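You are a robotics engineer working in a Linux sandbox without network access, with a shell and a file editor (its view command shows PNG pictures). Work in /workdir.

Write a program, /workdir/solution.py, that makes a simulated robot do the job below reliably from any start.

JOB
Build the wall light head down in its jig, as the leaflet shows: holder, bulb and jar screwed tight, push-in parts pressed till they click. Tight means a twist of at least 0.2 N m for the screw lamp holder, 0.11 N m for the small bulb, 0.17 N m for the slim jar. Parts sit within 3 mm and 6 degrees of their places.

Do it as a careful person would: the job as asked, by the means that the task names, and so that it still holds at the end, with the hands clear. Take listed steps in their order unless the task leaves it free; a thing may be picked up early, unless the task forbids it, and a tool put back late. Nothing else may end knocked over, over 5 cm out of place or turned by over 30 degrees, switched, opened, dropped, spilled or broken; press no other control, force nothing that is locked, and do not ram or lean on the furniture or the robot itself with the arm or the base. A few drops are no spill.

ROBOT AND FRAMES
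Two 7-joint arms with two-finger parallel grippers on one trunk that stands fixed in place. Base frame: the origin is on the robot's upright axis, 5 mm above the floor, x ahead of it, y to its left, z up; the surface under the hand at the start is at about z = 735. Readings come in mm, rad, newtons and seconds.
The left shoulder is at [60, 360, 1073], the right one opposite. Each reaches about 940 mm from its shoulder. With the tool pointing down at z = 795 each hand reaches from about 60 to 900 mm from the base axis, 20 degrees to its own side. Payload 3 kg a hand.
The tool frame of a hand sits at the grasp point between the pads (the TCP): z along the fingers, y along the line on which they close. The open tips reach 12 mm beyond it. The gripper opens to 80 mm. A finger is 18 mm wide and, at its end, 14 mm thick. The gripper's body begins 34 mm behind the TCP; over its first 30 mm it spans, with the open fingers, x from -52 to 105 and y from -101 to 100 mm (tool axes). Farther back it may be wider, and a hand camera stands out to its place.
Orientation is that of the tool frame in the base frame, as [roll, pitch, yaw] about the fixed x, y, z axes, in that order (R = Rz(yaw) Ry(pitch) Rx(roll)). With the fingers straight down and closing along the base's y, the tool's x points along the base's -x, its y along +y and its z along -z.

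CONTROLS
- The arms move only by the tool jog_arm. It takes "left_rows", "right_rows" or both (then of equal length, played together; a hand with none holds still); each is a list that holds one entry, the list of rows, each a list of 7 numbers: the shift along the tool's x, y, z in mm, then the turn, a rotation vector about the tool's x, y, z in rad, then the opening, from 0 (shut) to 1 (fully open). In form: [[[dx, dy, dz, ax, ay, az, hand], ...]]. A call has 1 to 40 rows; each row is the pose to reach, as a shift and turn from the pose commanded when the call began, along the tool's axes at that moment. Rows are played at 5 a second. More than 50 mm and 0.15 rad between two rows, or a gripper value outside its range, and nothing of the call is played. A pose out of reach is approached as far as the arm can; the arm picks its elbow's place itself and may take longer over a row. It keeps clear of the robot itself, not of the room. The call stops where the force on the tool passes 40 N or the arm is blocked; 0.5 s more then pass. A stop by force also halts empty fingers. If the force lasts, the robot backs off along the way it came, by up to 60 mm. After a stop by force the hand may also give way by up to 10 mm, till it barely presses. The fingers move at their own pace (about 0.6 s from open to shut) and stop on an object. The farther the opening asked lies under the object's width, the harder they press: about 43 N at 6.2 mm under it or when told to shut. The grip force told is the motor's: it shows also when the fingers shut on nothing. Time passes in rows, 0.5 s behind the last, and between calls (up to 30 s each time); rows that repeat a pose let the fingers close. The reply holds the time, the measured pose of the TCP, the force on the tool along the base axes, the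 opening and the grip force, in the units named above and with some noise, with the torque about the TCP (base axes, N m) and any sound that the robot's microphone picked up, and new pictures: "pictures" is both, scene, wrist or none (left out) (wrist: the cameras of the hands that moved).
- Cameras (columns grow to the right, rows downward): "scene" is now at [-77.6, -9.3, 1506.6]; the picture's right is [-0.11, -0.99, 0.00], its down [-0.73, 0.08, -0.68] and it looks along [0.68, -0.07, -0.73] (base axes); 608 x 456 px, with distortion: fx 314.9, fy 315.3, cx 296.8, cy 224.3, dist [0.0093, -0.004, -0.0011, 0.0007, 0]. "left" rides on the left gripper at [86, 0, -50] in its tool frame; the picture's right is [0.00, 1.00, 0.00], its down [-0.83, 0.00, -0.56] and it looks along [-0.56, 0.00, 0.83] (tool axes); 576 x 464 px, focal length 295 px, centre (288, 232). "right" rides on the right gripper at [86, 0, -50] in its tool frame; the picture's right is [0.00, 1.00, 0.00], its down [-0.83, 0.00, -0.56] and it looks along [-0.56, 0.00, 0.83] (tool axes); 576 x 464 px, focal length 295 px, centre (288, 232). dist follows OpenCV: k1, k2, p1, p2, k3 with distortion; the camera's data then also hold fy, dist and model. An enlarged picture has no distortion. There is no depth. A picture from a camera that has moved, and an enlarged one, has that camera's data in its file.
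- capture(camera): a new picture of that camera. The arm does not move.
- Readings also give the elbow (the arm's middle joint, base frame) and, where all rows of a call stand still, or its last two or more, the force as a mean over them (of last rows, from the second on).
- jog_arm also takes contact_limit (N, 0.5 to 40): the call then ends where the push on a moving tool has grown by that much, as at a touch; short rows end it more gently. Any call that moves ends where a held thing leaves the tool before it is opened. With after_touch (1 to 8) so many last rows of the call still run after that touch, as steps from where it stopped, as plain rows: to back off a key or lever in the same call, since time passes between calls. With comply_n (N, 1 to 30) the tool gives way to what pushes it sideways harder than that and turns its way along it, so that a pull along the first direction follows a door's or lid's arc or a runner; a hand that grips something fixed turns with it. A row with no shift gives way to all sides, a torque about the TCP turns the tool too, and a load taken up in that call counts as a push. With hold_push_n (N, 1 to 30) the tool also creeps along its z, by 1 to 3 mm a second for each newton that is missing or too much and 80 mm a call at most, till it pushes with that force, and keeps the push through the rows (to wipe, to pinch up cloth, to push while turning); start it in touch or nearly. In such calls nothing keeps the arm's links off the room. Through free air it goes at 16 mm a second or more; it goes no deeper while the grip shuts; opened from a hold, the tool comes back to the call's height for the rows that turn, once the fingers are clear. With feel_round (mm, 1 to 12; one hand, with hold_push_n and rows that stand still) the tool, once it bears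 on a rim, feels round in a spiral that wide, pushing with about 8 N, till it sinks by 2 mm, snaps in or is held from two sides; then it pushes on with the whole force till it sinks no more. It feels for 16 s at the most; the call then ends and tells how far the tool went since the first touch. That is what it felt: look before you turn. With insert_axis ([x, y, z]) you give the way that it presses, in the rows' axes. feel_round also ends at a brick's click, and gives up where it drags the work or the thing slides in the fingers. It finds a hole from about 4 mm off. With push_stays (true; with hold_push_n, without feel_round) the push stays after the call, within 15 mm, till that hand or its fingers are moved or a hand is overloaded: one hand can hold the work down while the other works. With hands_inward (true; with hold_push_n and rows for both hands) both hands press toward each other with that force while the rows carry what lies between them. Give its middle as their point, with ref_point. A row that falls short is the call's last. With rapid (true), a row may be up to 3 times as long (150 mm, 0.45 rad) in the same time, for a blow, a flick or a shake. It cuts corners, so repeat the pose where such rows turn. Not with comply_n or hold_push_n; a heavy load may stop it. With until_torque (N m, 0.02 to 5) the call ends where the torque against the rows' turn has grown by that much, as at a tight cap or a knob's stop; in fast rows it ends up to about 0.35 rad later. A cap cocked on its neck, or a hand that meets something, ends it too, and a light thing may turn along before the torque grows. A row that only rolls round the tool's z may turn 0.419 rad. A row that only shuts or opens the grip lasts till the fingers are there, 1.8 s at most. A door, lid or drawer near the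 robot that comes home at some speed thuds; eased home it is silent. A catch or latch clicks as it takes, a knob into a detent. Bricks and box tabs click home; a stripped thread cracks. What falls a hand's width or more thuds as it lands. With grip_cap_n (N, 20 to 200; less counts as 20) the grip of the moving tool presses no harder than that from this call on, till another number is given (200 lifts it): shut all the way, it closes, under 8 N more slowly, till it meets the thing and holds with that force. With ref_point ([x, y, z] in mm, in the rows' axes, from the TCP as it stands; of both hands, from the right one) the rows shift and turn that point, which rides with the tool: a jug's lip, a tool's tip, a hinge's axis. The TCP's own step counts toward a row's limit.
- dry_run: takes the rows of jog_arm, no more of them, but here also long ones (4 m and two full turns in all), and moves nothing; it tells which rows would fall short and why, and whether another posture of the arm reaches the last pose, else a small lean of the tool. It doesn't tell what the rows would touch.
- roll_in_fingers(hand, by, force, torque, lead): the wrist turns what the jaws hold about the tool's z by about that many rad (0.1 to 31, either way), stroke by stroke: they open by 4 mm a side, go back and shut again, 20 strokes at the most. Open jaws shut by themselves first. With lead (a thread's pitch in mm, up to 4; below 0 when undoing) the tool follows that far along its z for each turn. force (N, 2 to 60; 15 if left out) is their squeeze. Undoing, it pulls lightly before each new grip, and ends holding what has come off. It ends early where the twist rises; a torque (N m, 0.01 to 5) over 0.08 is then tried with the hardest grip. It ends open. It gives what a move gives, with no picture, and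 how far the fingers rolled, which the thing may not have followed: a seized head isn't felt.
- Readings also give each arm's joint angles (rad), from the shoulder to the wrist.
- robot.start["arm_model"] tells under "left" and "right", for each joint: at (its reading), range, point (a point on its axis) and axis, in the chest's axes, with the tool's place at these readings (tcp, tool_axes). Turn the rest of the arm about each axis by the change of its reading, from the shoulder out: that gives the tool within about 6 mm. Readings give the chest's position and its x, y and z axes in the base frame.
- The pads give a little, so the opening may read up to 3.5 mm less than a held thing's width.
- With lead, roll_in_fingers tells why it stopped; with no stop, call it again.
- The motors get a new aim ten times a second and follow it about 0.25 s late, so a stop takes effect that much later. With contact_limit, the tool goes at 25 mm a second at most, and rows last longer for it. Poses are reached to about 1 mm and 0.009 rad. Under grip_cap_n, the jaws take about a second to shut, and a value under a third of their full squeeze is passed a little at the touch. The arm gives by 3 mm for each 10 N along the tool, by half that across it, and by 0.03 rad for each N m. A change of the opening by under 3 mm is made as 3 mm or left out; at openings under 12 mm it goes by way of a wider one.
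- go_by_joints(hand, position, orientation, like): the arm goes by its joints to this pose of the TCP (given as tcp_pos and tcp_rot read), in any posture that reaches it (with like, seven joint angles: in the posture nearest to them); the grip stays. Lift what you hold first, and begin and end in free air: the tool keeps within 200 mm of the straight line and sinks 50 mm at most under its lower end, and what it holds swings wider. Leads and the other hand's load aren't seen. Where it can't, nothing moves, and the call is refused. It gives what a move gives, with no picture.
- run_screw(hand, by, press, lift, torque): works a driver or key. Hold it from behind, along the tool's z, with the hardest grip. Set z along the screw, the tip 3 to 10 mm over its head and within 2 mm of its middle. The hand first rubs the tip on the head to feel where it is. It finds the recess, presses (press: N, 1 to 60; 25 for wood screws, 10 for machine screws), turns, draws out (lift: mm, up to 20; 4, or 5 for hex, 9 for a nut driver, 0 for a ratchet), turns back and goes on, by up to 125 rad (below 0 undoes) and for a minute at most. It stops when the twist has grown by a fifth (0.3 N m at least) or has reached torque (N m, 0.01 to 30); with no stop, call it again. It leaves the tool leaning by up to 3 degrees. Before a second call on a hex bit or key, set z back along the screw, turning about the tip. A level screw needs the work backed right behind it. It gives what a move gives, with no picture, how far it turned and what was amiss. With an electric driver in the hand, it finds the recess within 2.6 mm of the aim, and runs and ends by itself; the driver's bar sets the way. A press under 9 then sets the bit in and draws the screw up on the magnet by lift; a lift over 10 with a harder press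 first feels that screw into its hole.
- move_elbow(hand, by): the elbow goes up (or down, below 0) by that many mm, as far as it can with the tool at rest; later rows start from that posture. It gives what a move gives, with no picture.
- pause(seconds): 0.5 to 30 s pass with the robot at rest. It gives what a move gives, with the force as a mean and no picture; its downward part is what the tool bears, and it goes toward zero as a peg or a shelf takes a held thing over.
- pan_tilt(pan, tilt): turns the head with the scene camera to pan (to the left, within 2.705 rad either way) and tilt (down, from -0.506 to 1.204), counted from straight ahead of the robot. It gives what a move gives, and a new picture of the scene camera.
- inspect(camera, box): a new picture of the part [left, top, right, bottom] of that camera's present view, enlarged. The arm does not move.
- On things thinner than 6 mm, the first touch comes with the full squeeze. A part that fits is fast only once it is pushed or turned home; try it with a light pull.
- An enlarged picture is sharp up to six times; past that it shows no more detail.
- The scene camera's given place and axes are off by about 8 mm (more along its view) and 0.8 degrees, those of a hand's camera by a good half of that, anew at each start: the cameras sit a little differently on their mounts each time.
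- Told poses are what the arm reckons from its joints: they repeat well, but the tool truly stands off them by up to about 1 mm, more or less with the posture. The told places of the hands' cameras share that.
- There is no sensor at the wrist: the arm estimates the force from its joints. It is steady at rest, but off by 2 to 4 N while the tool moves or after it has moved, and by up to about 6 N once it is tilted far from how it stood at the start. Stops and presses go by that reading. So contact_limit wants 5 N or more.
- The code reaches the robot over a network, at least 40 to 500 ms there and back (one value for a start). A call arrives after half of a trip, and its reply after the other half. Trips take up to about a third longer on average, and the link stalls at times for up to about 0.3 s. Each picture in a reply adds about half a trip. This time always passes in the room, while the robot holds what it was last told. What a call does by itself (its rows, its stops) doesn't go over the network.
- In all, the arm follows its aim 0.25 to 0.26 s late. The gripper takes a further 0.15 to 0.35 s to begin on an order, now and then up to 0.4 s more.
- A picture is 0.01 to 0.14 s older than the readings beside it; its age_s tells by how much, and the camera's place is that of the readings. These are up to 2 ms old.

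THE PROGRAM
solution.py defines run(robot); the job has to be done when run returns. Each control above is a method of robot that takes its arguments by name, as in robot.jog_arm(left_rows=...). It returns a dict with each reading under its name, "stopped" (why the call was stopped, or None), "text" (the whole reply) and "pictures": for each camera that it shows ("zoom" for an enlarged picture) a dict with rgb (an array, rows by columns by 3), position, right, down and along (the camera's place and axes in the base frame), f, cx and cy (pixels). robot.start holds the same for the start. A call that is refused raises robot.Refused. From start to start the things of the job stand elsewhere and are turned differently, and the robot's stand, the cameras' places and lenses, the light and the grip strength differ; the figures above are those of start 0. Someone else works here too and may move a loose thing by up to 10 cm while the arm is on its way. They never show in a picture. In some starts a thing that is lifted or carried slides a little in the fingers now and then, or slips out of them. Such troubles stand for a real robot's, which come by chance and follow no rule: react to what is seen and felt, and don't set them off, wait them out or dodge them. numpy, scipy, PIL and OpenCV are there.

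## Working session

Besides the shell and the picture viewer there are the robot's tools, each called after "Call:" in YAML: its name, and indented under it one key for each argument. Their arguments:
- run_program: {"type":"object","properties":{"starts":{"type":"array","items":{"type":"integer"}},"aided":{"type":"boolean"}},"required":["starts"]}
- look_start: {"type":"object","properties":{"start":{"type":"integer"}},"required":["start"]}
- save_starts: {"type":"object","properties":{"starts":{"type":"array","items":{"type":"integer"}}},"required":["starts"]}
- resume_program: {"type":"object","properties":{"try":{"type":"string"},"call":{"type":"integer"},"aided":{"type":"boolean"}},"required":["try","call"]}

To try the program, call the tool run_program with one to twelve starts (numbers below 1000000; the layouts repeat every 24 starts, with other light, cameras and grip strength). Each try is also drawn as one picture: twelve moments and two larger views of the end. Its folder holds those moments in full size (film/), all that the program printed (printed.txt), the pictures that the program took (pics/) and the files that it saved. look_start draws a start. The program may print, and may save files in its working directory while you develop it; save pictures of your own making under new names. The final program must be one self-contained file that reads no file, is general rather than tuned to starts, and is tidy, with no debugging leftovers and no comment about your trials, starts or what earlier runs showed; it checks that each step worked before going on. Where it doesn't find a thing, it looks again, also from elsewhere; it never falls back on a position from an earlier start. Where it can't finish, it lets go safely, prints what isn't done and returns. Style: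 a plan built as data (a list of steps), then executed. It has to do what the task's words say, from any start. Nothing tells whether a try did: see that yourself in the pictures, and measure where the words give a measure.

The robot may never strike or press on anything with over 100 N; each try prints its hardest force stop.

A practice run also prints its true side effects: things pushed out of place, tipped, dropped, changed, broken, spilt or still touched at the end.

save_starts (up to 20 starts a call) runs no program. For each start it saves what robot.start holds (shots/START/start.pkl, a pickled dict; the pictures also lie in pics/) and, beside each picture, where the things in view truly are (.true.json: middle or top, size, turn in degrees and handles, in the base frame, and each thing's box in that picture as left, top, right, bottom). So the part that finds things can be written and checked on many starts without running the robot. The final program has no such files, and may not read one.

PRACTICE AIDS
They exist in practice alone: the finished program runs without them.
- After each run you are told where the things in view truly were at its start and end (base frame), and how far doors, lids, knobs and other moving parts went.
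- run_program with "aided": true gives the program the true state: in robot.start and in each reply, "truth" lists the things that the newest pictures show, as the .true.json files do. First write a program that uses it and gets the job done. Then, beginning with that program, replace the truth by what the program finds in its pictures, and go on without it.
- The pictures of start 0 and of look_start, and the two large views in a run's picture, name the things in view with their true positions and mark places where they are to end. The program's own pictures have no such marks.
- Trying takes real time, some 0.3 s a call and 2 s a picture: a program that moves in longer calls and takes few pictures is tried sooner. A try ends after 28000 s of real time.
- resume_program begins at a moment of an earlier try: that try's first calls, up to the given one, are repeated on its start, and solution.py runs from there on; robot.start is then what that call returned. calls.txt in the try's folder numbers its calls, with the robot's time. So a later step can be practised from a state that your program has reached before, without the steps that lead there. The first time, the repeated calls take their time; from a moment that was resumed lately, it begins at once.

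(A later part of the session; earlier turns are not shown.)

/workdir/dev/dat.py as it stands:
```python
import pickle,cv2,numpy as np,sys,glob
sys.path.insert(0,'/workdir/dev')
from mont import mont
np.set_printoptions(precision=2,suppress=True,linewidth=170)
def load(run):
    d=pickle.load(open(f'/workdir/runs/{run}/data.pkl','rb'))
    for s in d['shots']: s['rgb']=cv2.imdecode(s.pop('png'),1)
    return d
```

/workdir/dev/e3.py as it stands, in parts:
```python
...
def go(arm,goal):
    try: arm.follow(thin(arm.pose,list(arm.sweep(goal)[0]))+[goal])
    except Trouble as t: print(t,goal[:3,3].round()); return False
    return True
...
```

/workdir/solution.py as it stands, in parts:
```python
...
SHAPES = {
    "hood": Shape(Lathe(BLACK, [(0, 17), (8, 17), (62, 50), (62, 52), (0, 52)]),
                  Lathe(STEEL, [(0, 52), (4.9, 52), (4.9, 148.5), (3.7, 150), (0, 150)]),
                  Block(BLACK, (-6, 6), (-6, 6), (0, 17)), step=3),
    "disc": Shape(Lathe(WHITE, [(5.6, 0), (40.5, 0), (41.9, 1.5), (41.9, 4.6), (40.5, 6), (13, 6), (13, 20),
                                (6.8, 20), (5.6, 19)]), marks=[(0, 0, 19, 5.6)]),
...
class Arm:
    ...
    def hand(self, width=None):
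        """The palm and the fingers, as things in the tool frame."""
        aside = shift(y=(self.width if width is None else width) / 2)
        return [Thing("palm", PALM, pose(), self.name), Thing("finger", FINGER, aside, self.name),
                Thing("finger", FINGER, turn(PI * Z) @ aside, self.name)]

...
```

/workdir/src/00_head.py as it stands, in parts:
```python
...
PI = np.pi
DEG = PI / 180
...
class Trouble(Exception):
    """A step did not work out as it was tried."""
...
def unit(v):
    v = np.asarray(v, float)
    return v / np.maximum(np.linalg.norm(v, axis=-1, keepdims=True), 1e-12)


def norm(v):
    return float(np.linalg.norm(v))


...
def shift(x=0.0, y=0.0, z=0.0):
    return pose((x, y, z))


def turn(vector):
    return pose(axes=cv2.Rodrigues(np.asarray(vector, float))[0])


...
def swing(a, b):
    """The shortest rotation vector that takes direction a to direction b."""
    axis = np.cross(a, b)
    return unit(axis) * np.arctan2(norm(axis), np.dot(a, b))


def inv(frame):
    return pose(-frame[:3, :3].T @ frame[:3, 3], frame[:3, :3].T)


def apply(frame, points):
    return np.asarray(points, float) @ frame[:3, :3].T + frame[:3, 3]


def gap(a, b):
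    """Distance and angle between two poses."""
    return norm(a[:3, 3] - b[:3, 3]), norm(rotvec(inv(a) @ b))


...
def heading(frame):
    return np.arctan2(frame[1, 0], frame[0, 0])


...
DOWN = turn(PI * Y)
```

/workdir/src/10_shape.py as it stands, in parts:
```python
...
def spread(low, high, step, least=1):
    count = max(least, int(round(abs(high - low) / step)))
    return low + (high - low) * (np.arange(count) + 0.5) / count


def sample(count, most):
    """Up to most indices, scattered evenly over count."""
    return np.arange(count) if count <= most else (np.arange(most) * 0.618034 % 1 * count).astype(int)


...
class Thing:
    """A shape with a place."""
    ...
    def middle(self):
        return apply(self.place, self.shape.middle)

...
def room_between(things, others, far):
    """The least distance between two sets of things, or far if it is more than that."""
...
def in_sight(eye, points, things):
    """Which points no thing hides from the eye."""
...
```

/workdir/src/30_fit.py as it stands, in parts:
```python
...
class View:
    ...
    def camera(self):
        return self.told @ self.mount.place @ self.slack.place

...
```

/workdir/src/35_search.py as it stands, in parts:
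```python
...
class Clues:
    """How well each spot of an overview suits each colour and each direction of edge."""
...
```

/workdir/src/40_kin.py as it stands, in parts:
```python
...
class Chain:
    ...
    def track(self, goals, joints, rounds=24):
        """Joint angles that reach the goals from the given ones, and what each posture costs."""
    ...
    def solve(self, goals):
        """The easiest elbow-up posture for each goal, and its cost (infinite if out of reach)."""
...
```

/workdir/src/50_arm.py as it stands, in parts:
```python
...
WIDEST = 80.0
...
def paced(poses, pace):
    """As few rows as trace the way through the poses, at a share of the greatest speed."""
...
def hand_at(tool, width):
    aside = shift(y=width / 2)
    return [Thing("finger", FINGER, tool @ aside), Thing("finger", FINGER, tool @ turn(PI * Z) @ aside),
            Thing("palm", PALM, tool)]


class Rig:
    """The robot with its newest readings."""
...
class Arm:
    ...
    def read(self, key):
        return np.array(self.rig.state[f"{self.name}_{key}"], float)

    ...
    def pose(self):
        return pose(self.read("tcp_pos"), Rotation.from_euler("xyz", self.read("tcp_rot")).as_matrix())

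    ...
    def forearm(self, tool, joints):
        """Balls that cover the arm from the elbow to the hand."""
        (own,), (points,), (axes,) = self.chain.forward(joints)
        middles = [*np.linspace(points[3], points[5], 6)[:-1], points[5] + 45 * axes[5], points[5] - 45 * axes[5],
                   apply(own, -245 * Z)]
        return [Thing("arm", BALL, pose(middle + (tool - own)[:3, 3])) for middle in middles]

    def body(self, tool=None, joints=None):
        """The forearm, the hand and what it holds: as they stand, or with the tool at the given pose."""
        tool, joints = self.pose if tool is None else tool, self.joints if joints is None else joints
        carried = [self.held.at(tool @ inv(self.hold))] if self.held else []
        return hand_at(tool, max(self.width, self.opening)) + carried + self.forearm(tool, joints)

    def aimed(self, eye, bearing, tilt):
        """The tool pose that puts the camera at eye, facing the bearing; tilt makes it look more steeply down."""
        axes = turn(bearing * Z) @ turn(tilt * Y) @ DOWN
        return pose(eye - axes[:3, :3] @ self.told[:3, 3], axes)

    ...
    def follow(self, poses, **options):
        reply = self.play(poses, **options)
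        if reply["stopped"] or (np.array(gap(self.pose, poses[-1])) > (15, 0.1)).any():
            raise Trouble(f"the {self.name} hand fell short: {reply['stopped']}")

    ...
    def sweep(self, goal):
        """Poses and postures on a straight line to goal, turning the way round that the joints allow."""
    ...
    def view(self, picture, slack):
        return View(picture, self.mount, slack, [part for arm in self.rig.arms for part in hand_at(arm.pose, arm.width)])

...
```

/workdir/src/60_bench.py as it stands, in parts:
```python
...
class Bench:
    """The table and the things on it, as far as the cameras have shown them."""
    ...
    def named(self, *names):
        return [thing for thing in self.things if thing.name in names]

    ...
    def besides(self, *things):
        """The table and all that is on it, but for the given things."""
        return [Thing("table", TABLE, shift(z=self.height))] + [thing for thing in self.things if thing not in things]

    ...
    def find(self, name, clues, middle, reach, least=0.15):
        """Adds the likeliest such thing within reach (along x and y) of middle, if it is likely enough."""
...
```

```bash
cd /workdir && cat /tmp/a.txt /tmp/b.txt; cat > src/70_hands.py <<'E'


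# ---------------------------------------------------------------- getting about and looking

MARGIN = 18.0

# Where the left camera stands from the jig for an overview, its bearing and its tilt; the right one mirrors them.
OUTLOOKS = [((-210, 130, 380), 0, 0.35), ((-270, 0, 250), 0, -0.45), ((-25, -150, 300), 1.4, 0), ((-20, 0, 330), 0, 0.5),
            ((60, 36, 300), -2.6, 0.2), ((-25, 150, 300), -1.4, 0), ((-30, 400, 330), -1.4, 0),
            ((-30, 300, 380), 0, 0.15), ((-210, 330, 380), 0, 0.4)]


def outward(bearing, elevation):
    return (turn(bearing * Z) @ turn(-elevation * Y))[:3, 0]


class Hands:
    """Takes the hands from place to place clear of everything, and looks with their cameras."""

    def __init__(self, rig, bench):
        self.rig, self.bench = rig, bench

    def obstacles(self):
        return self.bench.besides(*(arm.held for arm in self.rig.arms))

    def route(self, arm, goal):
        """A way to goal over all that stands between, or None if the other arm is in the way."""
        poses, postures = arm.sweep(goal)
        obstacles, other = self.obstacles(), arm.other.body()
        for tool, joints in zip(poses, postures):
            while room_between(arm.body(tool, joints), obstacles, MARGIN) < MARGIN:
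                tool[2, 3] += 15
        heights = cv2.dilate(poses[:, 2, 3].copy(), np.ones(3)).ravel()
        poses[:, 2, 3] = np.minimum(np.maximum.accumulate(heights), np.maximum.accumulate(heights[::-1])[::-1])
        rooms = [room_between(arm.body(tool, joints), other, MARGIN) for tool, joints in zip(poses, postures)]
        return [arm.pose, *poses, goal] if min(rooms) >= max(min(rooms[0], rooms[-1]) - 6, min(rooms[0], 4)) else None

    def travel(self, arm, goal):
        route = self.route(arm, goal)
        if route is None:
            self.park(arm if arm.other.held else arm.other)
            route = self.route(arm, goal)
        self.drive(arm, route)

    def drive(self, arm, route):
        if route is None:
            raise Trouble("the arms are in each other's way")
        arm.follow(paced(route, 0.6 if arm.held else 1.0))

    def parking(self, arm):
        return arm.aimed(np.array([430, arm.side * 440, self.bench.height + 380]), 0, 0.2)

    def park(self, arm):
        if gap(arm.pose, self.parking(arm))[0] > 10:
            self.drive(arm, self.route(arm, self.parking(arm)))

    def overview(self, arm, eye, bearing, tilt):
        """The clues in an overview from about there; none if the arm cannot get there."""
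        inward = unit((arm.chain.points[0] - eye) * (1, 1, 0))
        goals = [arm.aimed(eye + way * inward, bearing, tilt) for way in (0, 50, -50, 100, -100)]
        costs = arm.chain.solve(goals)[1] + 0.7 * np.arange(len(goals))
        if np.isinf(costs.min()):
            return []
        try:
            self.travel(arm, goals[costs.argmin()])
        except Trouble:
            return []
        return [Clues(arm.overview())]

    def find_jig(self):
        for arm in self.rig.arms:
            self.park(arm)
        for x, arm in itertools.product((420, 520), self.rig.arms):
            clues = self.overview(arm, np.array([x, arm.side * 120, self.bench.height + 390]), 0, 0.3)
            if clues and self.bench.find("jig", clues, (620, 0), (230, 280), least=0.35):
                return
        raise Trouble("the jig was not found")

    def survey(self):
        """Takes overviews of the whole table with both cameras."""
        self.bench.clues = []
        for arm in self.rig.arms:
            self.park(arm.other)
            for eye, bearing, tilt in OUTLOOKS:
                eye = self.bench.jig.place[:3, 3] + np.multiply(eye, (1, arm.side, 1))
                self.bench.clues += self.overview(arm, eye, arm.side * bearing, tilt)

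    def vantages(self, arm, points, eyes):
        """Tool poses and postures that show the points from another side than the eyes do, the best first."""
        target, hiding = points.mean(axis=0), self.bench.things + arm.other.body()[:3]
        spots = []
        for bearing, elevation, far in itertools.product(spread(0, 2 * PI, PI / 7), (0.25, 0.55, 0.95), (210, 310)):
            out = outward(bearing, elevation)
            across = min([norm(np.cross(out, unit(eye - target))) for eye in eyes], default=1)
            spots.append((in_sight(target + far * out, points, hiding).mean() * min(across, 0.9) * (1 - far / 2000)
                          * (1 - 0.4 * abs(elevation - 0.55)), bearing, elevation, far))
        spots = sorted(spots, reverse=True)[:50]
        goals, costs = [], []
        for (worth, bearing, elevation, far), roll, dip in itertools.product(spots, (0, 0.9, -0.9, 1.8, -1.8, PI), (0, 0.4)):
            facing = turn(bearing * Z) @ turn(-(elevation + PI / 2) * Y) @ turn((roll - PI / 2) * Z) @ turn(dip * X)
            goals.append(pose(target + far * outward(bearing, elevation), facing) @ inv(arm.told))
            costs.append(5 * (1 - worth / max(spots[0][0], 0.01)))
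        postures, effort = arm.chain.solve(goals)
        costs = costs + effort + 0.25 * np.abs(postures - arm.joints).max(axis=1)
        return [(goals[k], postures[k]) for k in costs.argsort() if np.isfinite(costs[k])]

    def watch(self, arm, points, eyes=(), keep_out=()):
        """Takes an empty hand to where its camera shows the points well; tells whether there is such a place."""
        obstacles = self.obstacles() + arm.other.body() + list(keep_out)
        free = (goal for goal, joints in self.vantages(arm, points[sample(len(points), 40)], eyes)
                if room_between(arm.body(goal, joints), obstacles, 1.5 * MARGIN) >= 1.5 * MARGIN)
        for goal in itertools.islice(free, 12):
            try:
                self.drive(arm, self.route(arm, goal))
                return True
            except Trouble:
                continue
        return False

    def close_ups(self, arm, thing, count, views=()):
        """Adds close-ups of a thing from so many more sides to the views."""
        views = list(views)
        for _ in range(count):
            if self.watch(arm, apply(thing.place, thing.shape.points), [view.camera[:3, 3] for view in views]):
                views += arm.close_ups((thing.middle, thing.shape.radius + 12))
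        return views

    def nearer(self, point):
        return min(self.rig.arms, key=lambda arm: norm(point - arm.chain.points[0]))
E
cat > src/80_grasp.py <<'E'


# ---------------------------------------------------------------- choosing grasps

Grasp = namedtuple("Grasp", "tool width cost")  # tool is the pose of the TCP in the part's frame
ALL_ROUND = np.arange(24) * PI / 12
CLOSING_Y, CLOSING_X = (0, PI), (PI / 2, -PI / 2)
TILTS = np.array([0, 8, -8, 16, -16, 24, -24, 32]) * DEG


def from_top(width, tip, spins=ALL_ROUND, tilts=TILTS, at=(0, 0), cost=0.0):
    """Grasps along a part's axis, with the fingertips at the height tip."""
    return [Grasp(shift(*at, tip + 6 * np.cos(tilt) + 9 * abs(np.sin(tilt))) @ turn(spin * Z) @ turn(tilt * Y) @ DOWN
                  @ shift(z=-6), width, cost + 3 * abs(tilt)) for spin in spins for tilt in tilts]


def from_side(width, height, depth, spins=ALL_ROUND, cost=0.0):
    """Grasps across a part's axis, which lies depth beyond the TCP; the camera is at the part's lower end."""
    return [Grasp(shift(z=height) @ turn(spin * Z) @ turn((tilt - PI / 2) * Y) @ DOWN @ shift(z=-depth), width,
                  cost + 2 * abs(tilt)) for spin in spins for tilt in (0, 0.2, -0.2)]


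GRASPS = {
    "hood": from_top(9.8, 124),
    "disc": from_top(26, 8),
    "spacer": from_top(20, 35) + from_side(20, 10, 5),
    "lid": from_top(51.8, 2.5),
    "holder": from_top(27, 19) + from_side(27, 6, 4) + from_side(27, 2, 8, cost=0.5),
    "sleeve": from_top(36, 13.5) + from_side(36, 0, 5),
    "pipe": from_top(2, 97, CLOSING_X, at=(43.9, 0)),
    "connector": (from_top(20, 22, CLOSING_Y) + from_top(20, 26.5, CLOSING_Y, cost=0.3)
                  + from_side(20, 6, 7, CLOSING_Y) + from_side(14, 6, 5, CLOSING_X)
                  + from_side(20, 0, 9, CLOSING_Y, 0.5) + from_side(14, 0, 9, CLOSING_X, 0.5)),
    "cover": from_top(70, 18, CLOSING_Y),
    "grommet": from_top(18, 11) + from_side(11.6, -2.5, 6) + from_side(11.6, -2.5, 9, cost=0.5),
    "plate": from_top(3, 82, CLOSING_X, at=(10.5, 10)),
    "pin": from_top(14, 17.5, at=(0, 0)) + from_side(6, 3, 7) + from_side(6, 3, 9.5, cost=0.5),
    "bulb": from_top(31.2, 34) + from_side(13.4, 10, 4) + from_side(13.4, 7, 8, cost=0.5),
    "jar": from_top(52, 73) + from_side(52, 48, 4) + from_side(52, 32, 6, cost=0.5),
    "collar": from_top(60, 12.5),
}
# Where the shut fingers press on a part.
PRESSES = {
    "connector": from_top(0, 34, CLOSING_Y + CLOSING_X),
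    "cover": from_top(0, 28.1, CLOSING_Y + CLOSING_X, at=(3, 12)),
    "grommet": from_top(0, 26),
    "plate": from_top(0, 100, CLOSING_Y, at=(10.5, 0)),
    "pin": from_top(0, 28),
}
# The least turn about its axis after which a part looks the same.
SYMMETRY = {"hood": PI / 2, "connector": PI}

Way = namedtuple("Way", "cost arm tool detail")
NO_WAY = Way(np.inf, None, None, None)


def cheapest(ways):
    return min(ways, key=lambda way: way.cost, default=NO_WAY)


def spins_of(part):
    return ALL_ROUND if part.shape.round else np.arange(0, 6.2, SYMMETRY.get(part.name, 2 * PI))


def effort(arm, tools, way):
    """What it costs an arm to reach each tool pose and the pose beside it that way gives."""
    postures, cost = arm.chain.solve(tools)
    return postures, np.maximum(cost, arm.chain.track([way(tool) for tool in tools], postures, 10)[1])


class Planner:
    """Finds the ways to bring one part to its home: directly, or from hand to hand."""

    def __init__(self, rig, bench, part, home, step):
        self.rig, self.bench, self.part, self.home, self.step = rig, bench, part, home, step
        self.known = {}

    def remembered(self, method, arm, grasp):
        likeness = grasp.tool[2] if self.part.shape.round else grasp.tool.ravel()
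        key = (method, arm, grasp.width, *np.round(likeness, 2))
        if key not in self.known:
            self.known[key] = method(arm, grasp).cost
        return self.known[key]

    def delivery(self, arm, grasp):
        """The tool's pose with the part at home, and how far above that the hand has to let go."""
        if grasp.tool[2, 2] > -0.7:
            return NO_WAY
        tools = [self.home @ turn(spin * Z) @ grasp.tool for spin in spins_of(self.part)]
        costs = effort(arm, tools, lambda tool: shift(z=self.step.entry + 25) @ tool)[1]
        costs += 4 * (self.step.torque > 0 and grasp.tool[2, 2] > -0.995)
        best = NO_WAY
        for k in costs.argsort():
            early = 0.0
            while early <= self.step.fall and costs[k] + 0.2 * early < best.cost:
                room = room_between(hand_at(shift(z=early) @ tools[k], grasp.width + 5 * (grasp.width > 0)), self.bench.stack, 4)
                if room > 0.9:
                    best = cheapest([best, Way(costs[k] + 0.2 * early + 0.2 * (4 - room), arm, tools[k], early)])
                    break
                early += max(0.5, 1 - room)
        return best

    def partners(self, giver, grasp):
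        """The grasps with which the other hand can take the part over and deliver it, the best first."""
        giving = hand_at(grasp.tool, grasp.width + 8)
        ways = [Way(other.cost + self.remembered(self.delivery, giver.other, other) + 1.5
                    - abs(other.tool[:3, 1] @ grasp.tool[:3, 1]), giver.other, None, other) for other in GRASPS[self.part.name]]
        for way in sorted(ways, key=lambda way: way.cost):
            if np.isfinite(way.cost):
                taking = hand_at(way.detail.tool, way.detail.width + 12)
                if room_between(giving, taking, 2) > 1.5 and room_between(giving[2:], taking[2:], 5) >= 5:
                    yield way

    def partner(self, giver, grasp):
        return next(self.partners(giver, grasp), NO_WAY)

    def hand_over(self, giver, grasp):
        """Where the giving hand holds the part out, and the grasp of the taking one."""
        jig, obstacles = self.bench.jig.place[:3, 3], self.bench.besides(self.part)
        best = NO_WAY
        for partner in itertools.islice(self.partners(giver, grasp), 3):
            link = inv(grasp.tool) @ partner.detail.tool
            apex = turn(swing(unit(Z + link[:3, 2]), -Z))
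            apex = turn((giver.side * PI / 2 - np.arctan2(-apex[1, 2], -apex[0, 2])) * Z) @ apex
            tools = np.array([pose((x, y, jig[2] + z), turn(yaw * Z) @ turn(lean * Y) @ apex)
                              for x, y, z, yaw, lean in itertools.product(
                                  jig[0] + np.array([-170, -90, 0]), (-240, -120, 0, 120, 240), (120, 190, 260, 340),
                                  (-0.5, 0, 0.5), (0, 0.5, -0.5))])
            giving, costs = giver.chain.solve(tools)
            taking, more = effort(giver.other, tools @ link, lambda tool: tool @ shift(z=-60))
            nearness = np.maximum(1 - np.linalg.norm(tools[:, :2, 3] - jig[:2], axis=1) / 170, 0)
            costs = partner.cost + (costs + more) / 2 + (tools[:, 2, 3] - jig[2]) / 200 + 6 * nearness
            for k in costs.argsort():
                if costs[k] < best.cost:
                    bodies = [hand_at(tool, 50) + arm.forearm(tool, joints) for arm, tool, joints in
                              ((giver, tools[k], giving[k]), (giver.other, tools[k] @ link, taking[k]))]
                    if min(room_between(bodies[0] + bodies[1], obstacles, 25), room_between(bodies[0][3:], bodies[1][3:], 25)) >= 25:
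                        best = Way(costs[k], giver, tools[k], partner.detail)
        return best

    def onward(self, arm, grasp):
        direct = self.remembered(self.delivery, arm, grasp)
        return direct if np.isfinite(direct) else 3 + self.remembered(self.partner, arm, grasp)

    def pick(self, place):
        """The best way to take the part from a place, with the grasp and how far to open for it."""
        obstacles = self.bench.besides(self.part)
        grasps = [grasp for grasp in GRASPS[self.part.name] if place[2] @ grasp.tool[:, 2] < -0.75]
        tools = [place @ grasp.tool for grasp in grasps]
        ways = [Way(cost + grasp.cost + 4 * (1 + tool[2, 2]) + self.onward(arm, grasp), arm, tool, grasp)
                for arm in self.rig.arms if grasps
                for grasp, tool, cost in zip(grasps, tools, effort(arm, tools, lambda tool: tool @ shift(z=-60))[1])
                if np.isfinite(cost)]
        best = NO_WAY
        for way in sorted(ways, key=lambda way: way.cost):
            for spare in (7, 4.5, 2.5) if way.cost < best.cost else ():
                opening = min(way.detail.width + 2 * spare, WIDEST)
                room = min(room_between(hand_at(way.tool @ shift(z=-back), opening), obstacles, 4) + 2 * (back == 0)
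                           for back in (0, 4, 15, 35))
                cost = way.cost + 0.4 * (4 - room) ** 2 + 0.2 * (7 - spare)
                best = cheapest([best, Way(cost if room > -1 else np.inf, way.arm, way.tool, (way.detail, opening, room))])
        return best
E
cat > src/25_plan.py <<'E'


# ---------------------------------------------------------------- the plan

# The part goes to the point at of its host. It first meets what is built when it is entry above that,
# may be let go to slide the last fall by itself, and is pushed or screwed home over the last bite.
Step = namedtuple("Step", "part host at entry fall bite torque", defaults=[0, 0, 0])
PLAN = [
    Step("hood", "jig", (0, 0, 19), entry=39),
    Step("disc", "hood", (0, 0, 52), entry=98, fall=50),
    Step("spacer", "hood", (0, 0, 72), entry=78, fall=6),
    Step("disc", "hood", (0, 0, 116), entry=34, fall=3),
    Step("lid", "hood", (0, 0, 136), entry=14, fall=3),
    Step("holder", "hood", (0, 0, 139), entry=11, bite=10, torque=0.2),
    Step("sleeve", "holder", (0, 0, 0), entry=37, fall=3),
    Step("pipe", "hood", (0, 0, 52), entry=70, fall=10),
    Step("connector", "pipe", (70, 15, 22), entry=18, fall=10, bite=8),
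    Step("connector", "pipe", (70, -15, 22), entry=18, fall=10, bite=8),
    Step("cover", "pipe", (70, 0, 34), entry=22, fall=3, bite=5),
    Step("grommet", "cover", (0, -14, 31), entry=9, bite=6),
    Step("plate", "pipe", (83.3, 0, 0), entry=40, fall=3, bite=10),
    Step("pin", "plate", (-3, 19, 53), entry=15, bite=8),
    Step("bulb", "holder", (0, 0, 18), entry=19, bite=12, torque=0.11),
    Step("jar", "lid", (0, 0, 3), entry=80, bite=10, torque=0.17),
    Step("collar", "pipe", (0, 0, 103), entry=79, fall=28, bite=6),
]
E
cat > dev/p1.py <<'E'
exec(open('/workdir/dev/lab.py').read())
class Rob:
    def __init__(s,n): s.start=pickle.load(open(f'/workdir/shots/{n}/start.pkl','rb'))
def world(r,run='010'):
    rig=Rig(Rob(r)); b=Bench()
    b.things=[Thing(n,LEAFLET_STAND if n=='leaflet' else SHAPES[n],p) for n,p in pickle.load(open(glob.glob(f'runs/*_start{r}/found.pkl')[-1],'rb'))]
    b.height=b.jig.place[2,3]; b.stack=[b.jig]; return rig,b
def tilt(g): return round(np.arctan2(g.tool[2,0],-g.tool[2,2])/DEG)
if __name__=='__main__':
  for r in map(int,sys.argv[1:]):
    rig,b=world(r); print('==',r,b.jig.place[:2,3].round(),round(heading(b.jig.place)/DEG)); t0=time.time()
    for st in PLAN:
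        part=[t for t in b.named(st.part) if t not in b.stack][0]
        if part.shape.round: part.place=part.place@turn(np.arctan2(part.place[2,1],part.place[2,0])*Z)
        home=b.named(st.host)[0].place@shift(*st.at)
        P=Planner(rig,b,part,home,st); w=P.pick(part.place); s=f'{st.part[:4]} '
        if w.arm is None or np.isinf(w.cost): s+='NONE!!!'
        else:
            g,op,room=w.detail; s+=f'{w.arm.name[0]}{tilt(g)} c{w.cost:.0f}'+(f' room{room:.1f} sp{(op-g.width)/2:.0f}' if room<3 else '')
            d=P.delivery(w.arm,g)
            if np.isinf(d.cost):
                h=P.hand_over(w.arm,g)
                if h.arm is None: s+=' NOHAND!!!'
                else: s+=f' H{h.cost:.0f} {(h.tool[:3,3]-b.jig.place[:3,3]).round().astype(int)} t{tilt(h.detail)}'; d=P.delivery(w.arm.other,h.detail)
            if d.detail: s+=f' e{d.detail:.0f}'
        print(s,end=' | ')
        part.place=home; b.stack.append(part)
    print(int(time.time()-t0),'s')
E
```

```text
== 2 plat 0.36 e2 | pin 0.37 | boards [2.1 4.4] [-89, -93, -93] 131 s
== 6 left 0.39 | boards [1.8 1.5] [-89, -89, -89] 124 s
== 0 boards [2.2 1.1] [-89, -89, -89] 127 s
== 1 slee 0.42 e1 | pin 0.43 | boards [1.8 1.1] [-88, -87, -87] 130 s
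== 3 boards [1.9 1.4] [-85, -85, -85] 138 s
== 7 left 0.40 | bulb 0.44 e2 | boards [2.1 2. ] [-90, -92, -92] 126 s
== 11 left 0.38 | conn 0.43 e0 | conn 0.43 e1 | boards [2.4 2.6] [-95, -93, -93] 126 s
== 4 hood 0.66 e3 | left 0.36 | plat 0.39 e3 | disc 0.74 e3 | pin 0.44 | boards [2.3 6.1] [-93, -93, -93] 124 s
== 5 jig 0.66 e3 | leaf 0.39 | left 0.42 | plat 0.39 e2 | righ 0.44 | conn 0.43 e1 | conn 0.43 e2 | boards [2.  1.1] [-94, -99, -99] 113 s
== 8 left 0.43 | plat 0.32 e1 | grom 0.42 | boards [2.1 1.4] [-87, -90, -90] 114 s
```

```bash
cd /workdir && (timeout 500 python3 dev/p1.py 0 8 > /tmp/a.txt 2>&1 &  timeout 500 python3 dev/p1.py 1 11 > /tmp/b.txt 2>&1; wait; cat /tmp/a.txt /tmp/b.txt)
```

```text
== 0 [636.  12.] 43
hood l0 c0 | disc l0 c10 e45 | spac l0 c0 | disc l-16 c1 | lid l0 c0 | hold l-90 c4 H1 [-90 228 120] t0 | slee l0 c1 | pipe r16 c2 e2 | conn r-90 c12 room0.5 sp2 H3 [-170 -252  120] t-16 | conn l0 c3 e9 | cove NONE!!! | grom r-90 c10 room1.9 sp5 H1 [-170  228  120] t0 | plat r0 c0 | pin NONE!!! | bulb r-90 c4 H1 [ -90 -252  120] t0 | jar r-79 c4 H1 [-170 -252  120] t0 | coll r0 c5 e22 | 20 s
== 8 [750. 104.] 110
hood l0 c0 | disc l0 c10 e45 | spac l0 c0 | disc l-16 c1 | lid l0 c0 | hold l-90 c9 H6 [-170  136  120] t-16 | slee l0 c1 | pipe l-24 c4 e2 | conn NONE!!! | conn NONE!!! | cove NONE!!! | grom r-79 c5 H2 [-170 -104  120] t-8 | plat r16 c1 | pin NONE!!! | bulb r-90 c7 room2.6 sp2 H1 [-170 -224  120] t0 | jar r-90 c4 H1 [-170 -344  120] t0 | coll l0 c5 e22 | 16 s
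== 1 [568. -29.] -88
hood l0 c0 | disc l0 c10 e45 | spac r0 c0 | disc l0 c0 | lid l8 c1 | hold r-90 c4 H1 [ -90 -211  120] t0 | slee r0 c1 | pipe r0 c1 e3 | conn l-90 c7 room2.8 sp2 H3 [-170  269  120] t-16 | conn l-90 c7 H4 [-90 269 120] t0 e9 | cove r24 c2 room2.9 sp5 | grom r-90 c4 H1 [-90 269 120] t0 | plat r0 c0 | pin NONE!!! | bulb r-90 c4 H1 [-90 269 120] t0 | jar r-90 c5 H1 [-170  269  120] t0 | coll r0 c5 e22 | 22 s
== 11 [ 710. -150.] -47
hood l-8 c1 | disc r0 c10 e45 | spac r0 c0 | disc r0 c0 | lid l8 c1 | hold l-90 c4 H1 [-90 270 120] t0 | slee r0 c1 | pipe r0 c1 e3 | conn r-16 c2 | conn NONE!!! | cove r-8 c1 | grom NONE!!! | plat r0 c0 | pin NONE!!! | bulb l-90 c4 H1 [-90 270 120] t0 | jar r-90 c9 H6 [-90 390 120] t-16 | coll r0 c5 e22 | 21 s
```

```bash
cd /workdir && cat > dev/p2.py <<'E'
exec(open('/workdir/dev/p1.py').read().split("if __name__")[0])
r=int(sys.argv[1]); rig,b=world(r)
for i,st in enumerate(PLAN):
    part=[t for t in b.named(st.part) if t not in b.stack][0]
    if part.shape.round: part.place=part.place@turn(np.arctan2(part.place[2,1],part.place[2,0])*Z)
    home=b.named(st.host)[0].place@shift(*st.at)
    if str(i) in sys.argv[2:]:
        print('--',st.part,'axis z',part.place[2,:3].round(2),'h',(part.middle[2]-b.height).round(1))
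        def worst(hand,obs): return min((round(room_between([h],[o],4),1),h.name[0],o.name[:5]) for h in hand for o in obs)
        if 'd' in sys.argv:
          for g in GRASPS[st.part]:
            sp=round(np.arctan2(-g.tool[0,1],g.tool[1,1])/DEG)
            if g.tool[2,2]<-0.7 and sp%90==0: print(f's{sp} t{tilt(g)} z{g.tool[2,3]:.0f}',*worst(hand_at(home@g.tool,g.width+5),b.stack),end=' | ')
          print()
        for g in GRASPS[st.part]:
            t=part.place@g.tool
            if t[2,2]<-0.9: print(f'w{g.width} t{tilt(g)} v{t[2,2]:.2f}',*worst(hand_at(t,g.width+5),b.besides(part)),[round(float(a.chain.solve(t)[1][0]),1) for a in rig.arms],end=' | ')
        print()
    part.place=home; b.stack.append(part)
E
python3 dev/p2.py 0 10 13 d
```

```text
-- cover axis z [-0.   -0.01  1.  ] h 29.1
s0 t0 z30 -13.5 p holde | s0 t8 z31 -10.1 p holde | s0 t-8 z31 -10.9 p sleev | s0 t16 z32 -1.6 p holde | s0 t-16 z32 -12.7 p lid | s0 t24 z33 4 f conne | s0 t-24 z33 -14.9 p pipe | s0 t32 z33 4 f conne | s180 t0 z30 -4.0 p pipe | s180 t8 z31 -8.2 p sleev | s180 t-8 z31 1.2 p pipe | s180 t16 z32 -14.5 p holde | s180 t-16 z32 4 f conne | s180 t24 z33 -14.9 p pipe | s180 t-24 z33 4 f conne | s180 t32 z33 -15.0 p pipe | 
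w70 t0 v-1.00 4 f bulb [inf, 0.1] | w70 t8 v-0.99 -2.1 p plate [inf, 0.1] | w70 t-8 v-0.99 4 f bulb [inf, 0.2] | w70 t16 v-0.96 -8.5 p plate [inf, 0.1] | w70 t-16 v-0.96 4 f bulb [inf, 0.4] | w70 t24 v-0.91 -12.5 p plate [inf, 0.1] | w70 t-24 v-0.91 -0.3 p colla [inf, 0.7] | w70 t0 v-1.00 -11.5 p plate [inf, 0.0] | w70 t8 v-0.99 -17.8 p plate [inf, 0.0] | w70 t-8 v-0.99 -5.2 p plate [inf, 0.1] | w70 t16 v-0.96 -5.9 p plate [inf, 0.0] | w70 t-16 v-0.96 -9.9 p plate [inf, 0.1] | w70 t24 v-0.91 4 f bulb [inf, 0.1] | w70 t-24 v-0.91 -14.6 p plate [inf, 0.1] | 
-- pin axis z [1.   0.   0.01] h 16.2
s0 t0 z30 -3.4 p holde | s0 t8 z31 -1.5 f plate | s0 t-8 z31 -12.4 p holde | s0 t16 z32 -2.9 f plate | s0 t-16 z32 -11.3 p sleev | s0 t24 z32 -4.9 f plate | s0 t-24 z32 -15.2 p lid | s0 t32 z32 -5.0 f plate | s90 t0 z30 -7.4 p holde | s90 t8 z31 -5.5 f plate | s90 t-8 z31 -8.5 p holde | s90 t16 z32 -5.5 f plate | s90 t-16 z32 -10.3 p holde | s90 t24 z32 -5.5 f plate | s90 t-24 z32 -12.6 p holde | s90 t32 z32 -5.5 f plate | s180 t0 z30 -2.5 f gromm | s180 t8 z31 -2.6 f gromm | s180 t-8 z31 -1.5 f plate | s180 t16 z32 -2.4 f gromm | s180 t-16 z32 -2.9 f plate | s180 t24 z32 -6.0 p holde | s180 t-24 z32 -4.9 f plate | s180 t32 z32 -10.2 p sleev | s-90 t0 z30 -7.4 p holde | s-90 t8 z31 -8.5 p holde | s-90 t-8 z31 -5.5 f plate | s-90 t16 z32 -10.3 p holde | s-90 t-16 z32 -5.5 f plate | s-90 t24 z32 -12.6 p holde | s-90 t-24 z32 -5.5 f plate | s-90 t32 z32 -14.1 p holde | 
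w6 t-90 v-0.97 -3.1 f right [inf, 1.5] | w6 t-79 v-0.95 -3.6 f right [0.2, 3.5] | w6 t-101 v-0.94 -4.2 f right [inf, 0.2] | w6 t-90 v-1.00 -1.2 f right [inf, 0.1] | w6 t-79 v-0.98 -1.3 f right [0.2, 0.3] | w6 t-101 v-0.98 -1.3 f right [inf, 0.1] | w6 t-90 v-0.97 -3.6 p colla [inf, 0.1] | w6 t-79 v-0.95 -4.0 f right [0.3, 0.1] | w6 t-101 v-0.94 -6.4 p colla [inf, 0.1] | w6 t-90 v-0.97 -0.7 f right [inf, 1.5] | w6 t-79 v-0.95 -1.7 f right [0.2, 3.5] | w6 t-101 v-0.94 -1.8 f right [inf, 0.2] | w6 t-90 v-1.00 -1.1 f right [inf, 0.1] | w6 t-79 v-0.98 -1.1 f right [0.2, 0.3] | w6 t-101 v-0.98 -0.8 f right [inf, 0.1] | w6 t-90 v-0.97 -1.5 f right [inf, 0.1] | w6 t-79 v-0.95 -1.9 f right [0.3, 0.1] | w6 t-101 v-0.94 -3.9 p colla [inf, 0.1] | 
```

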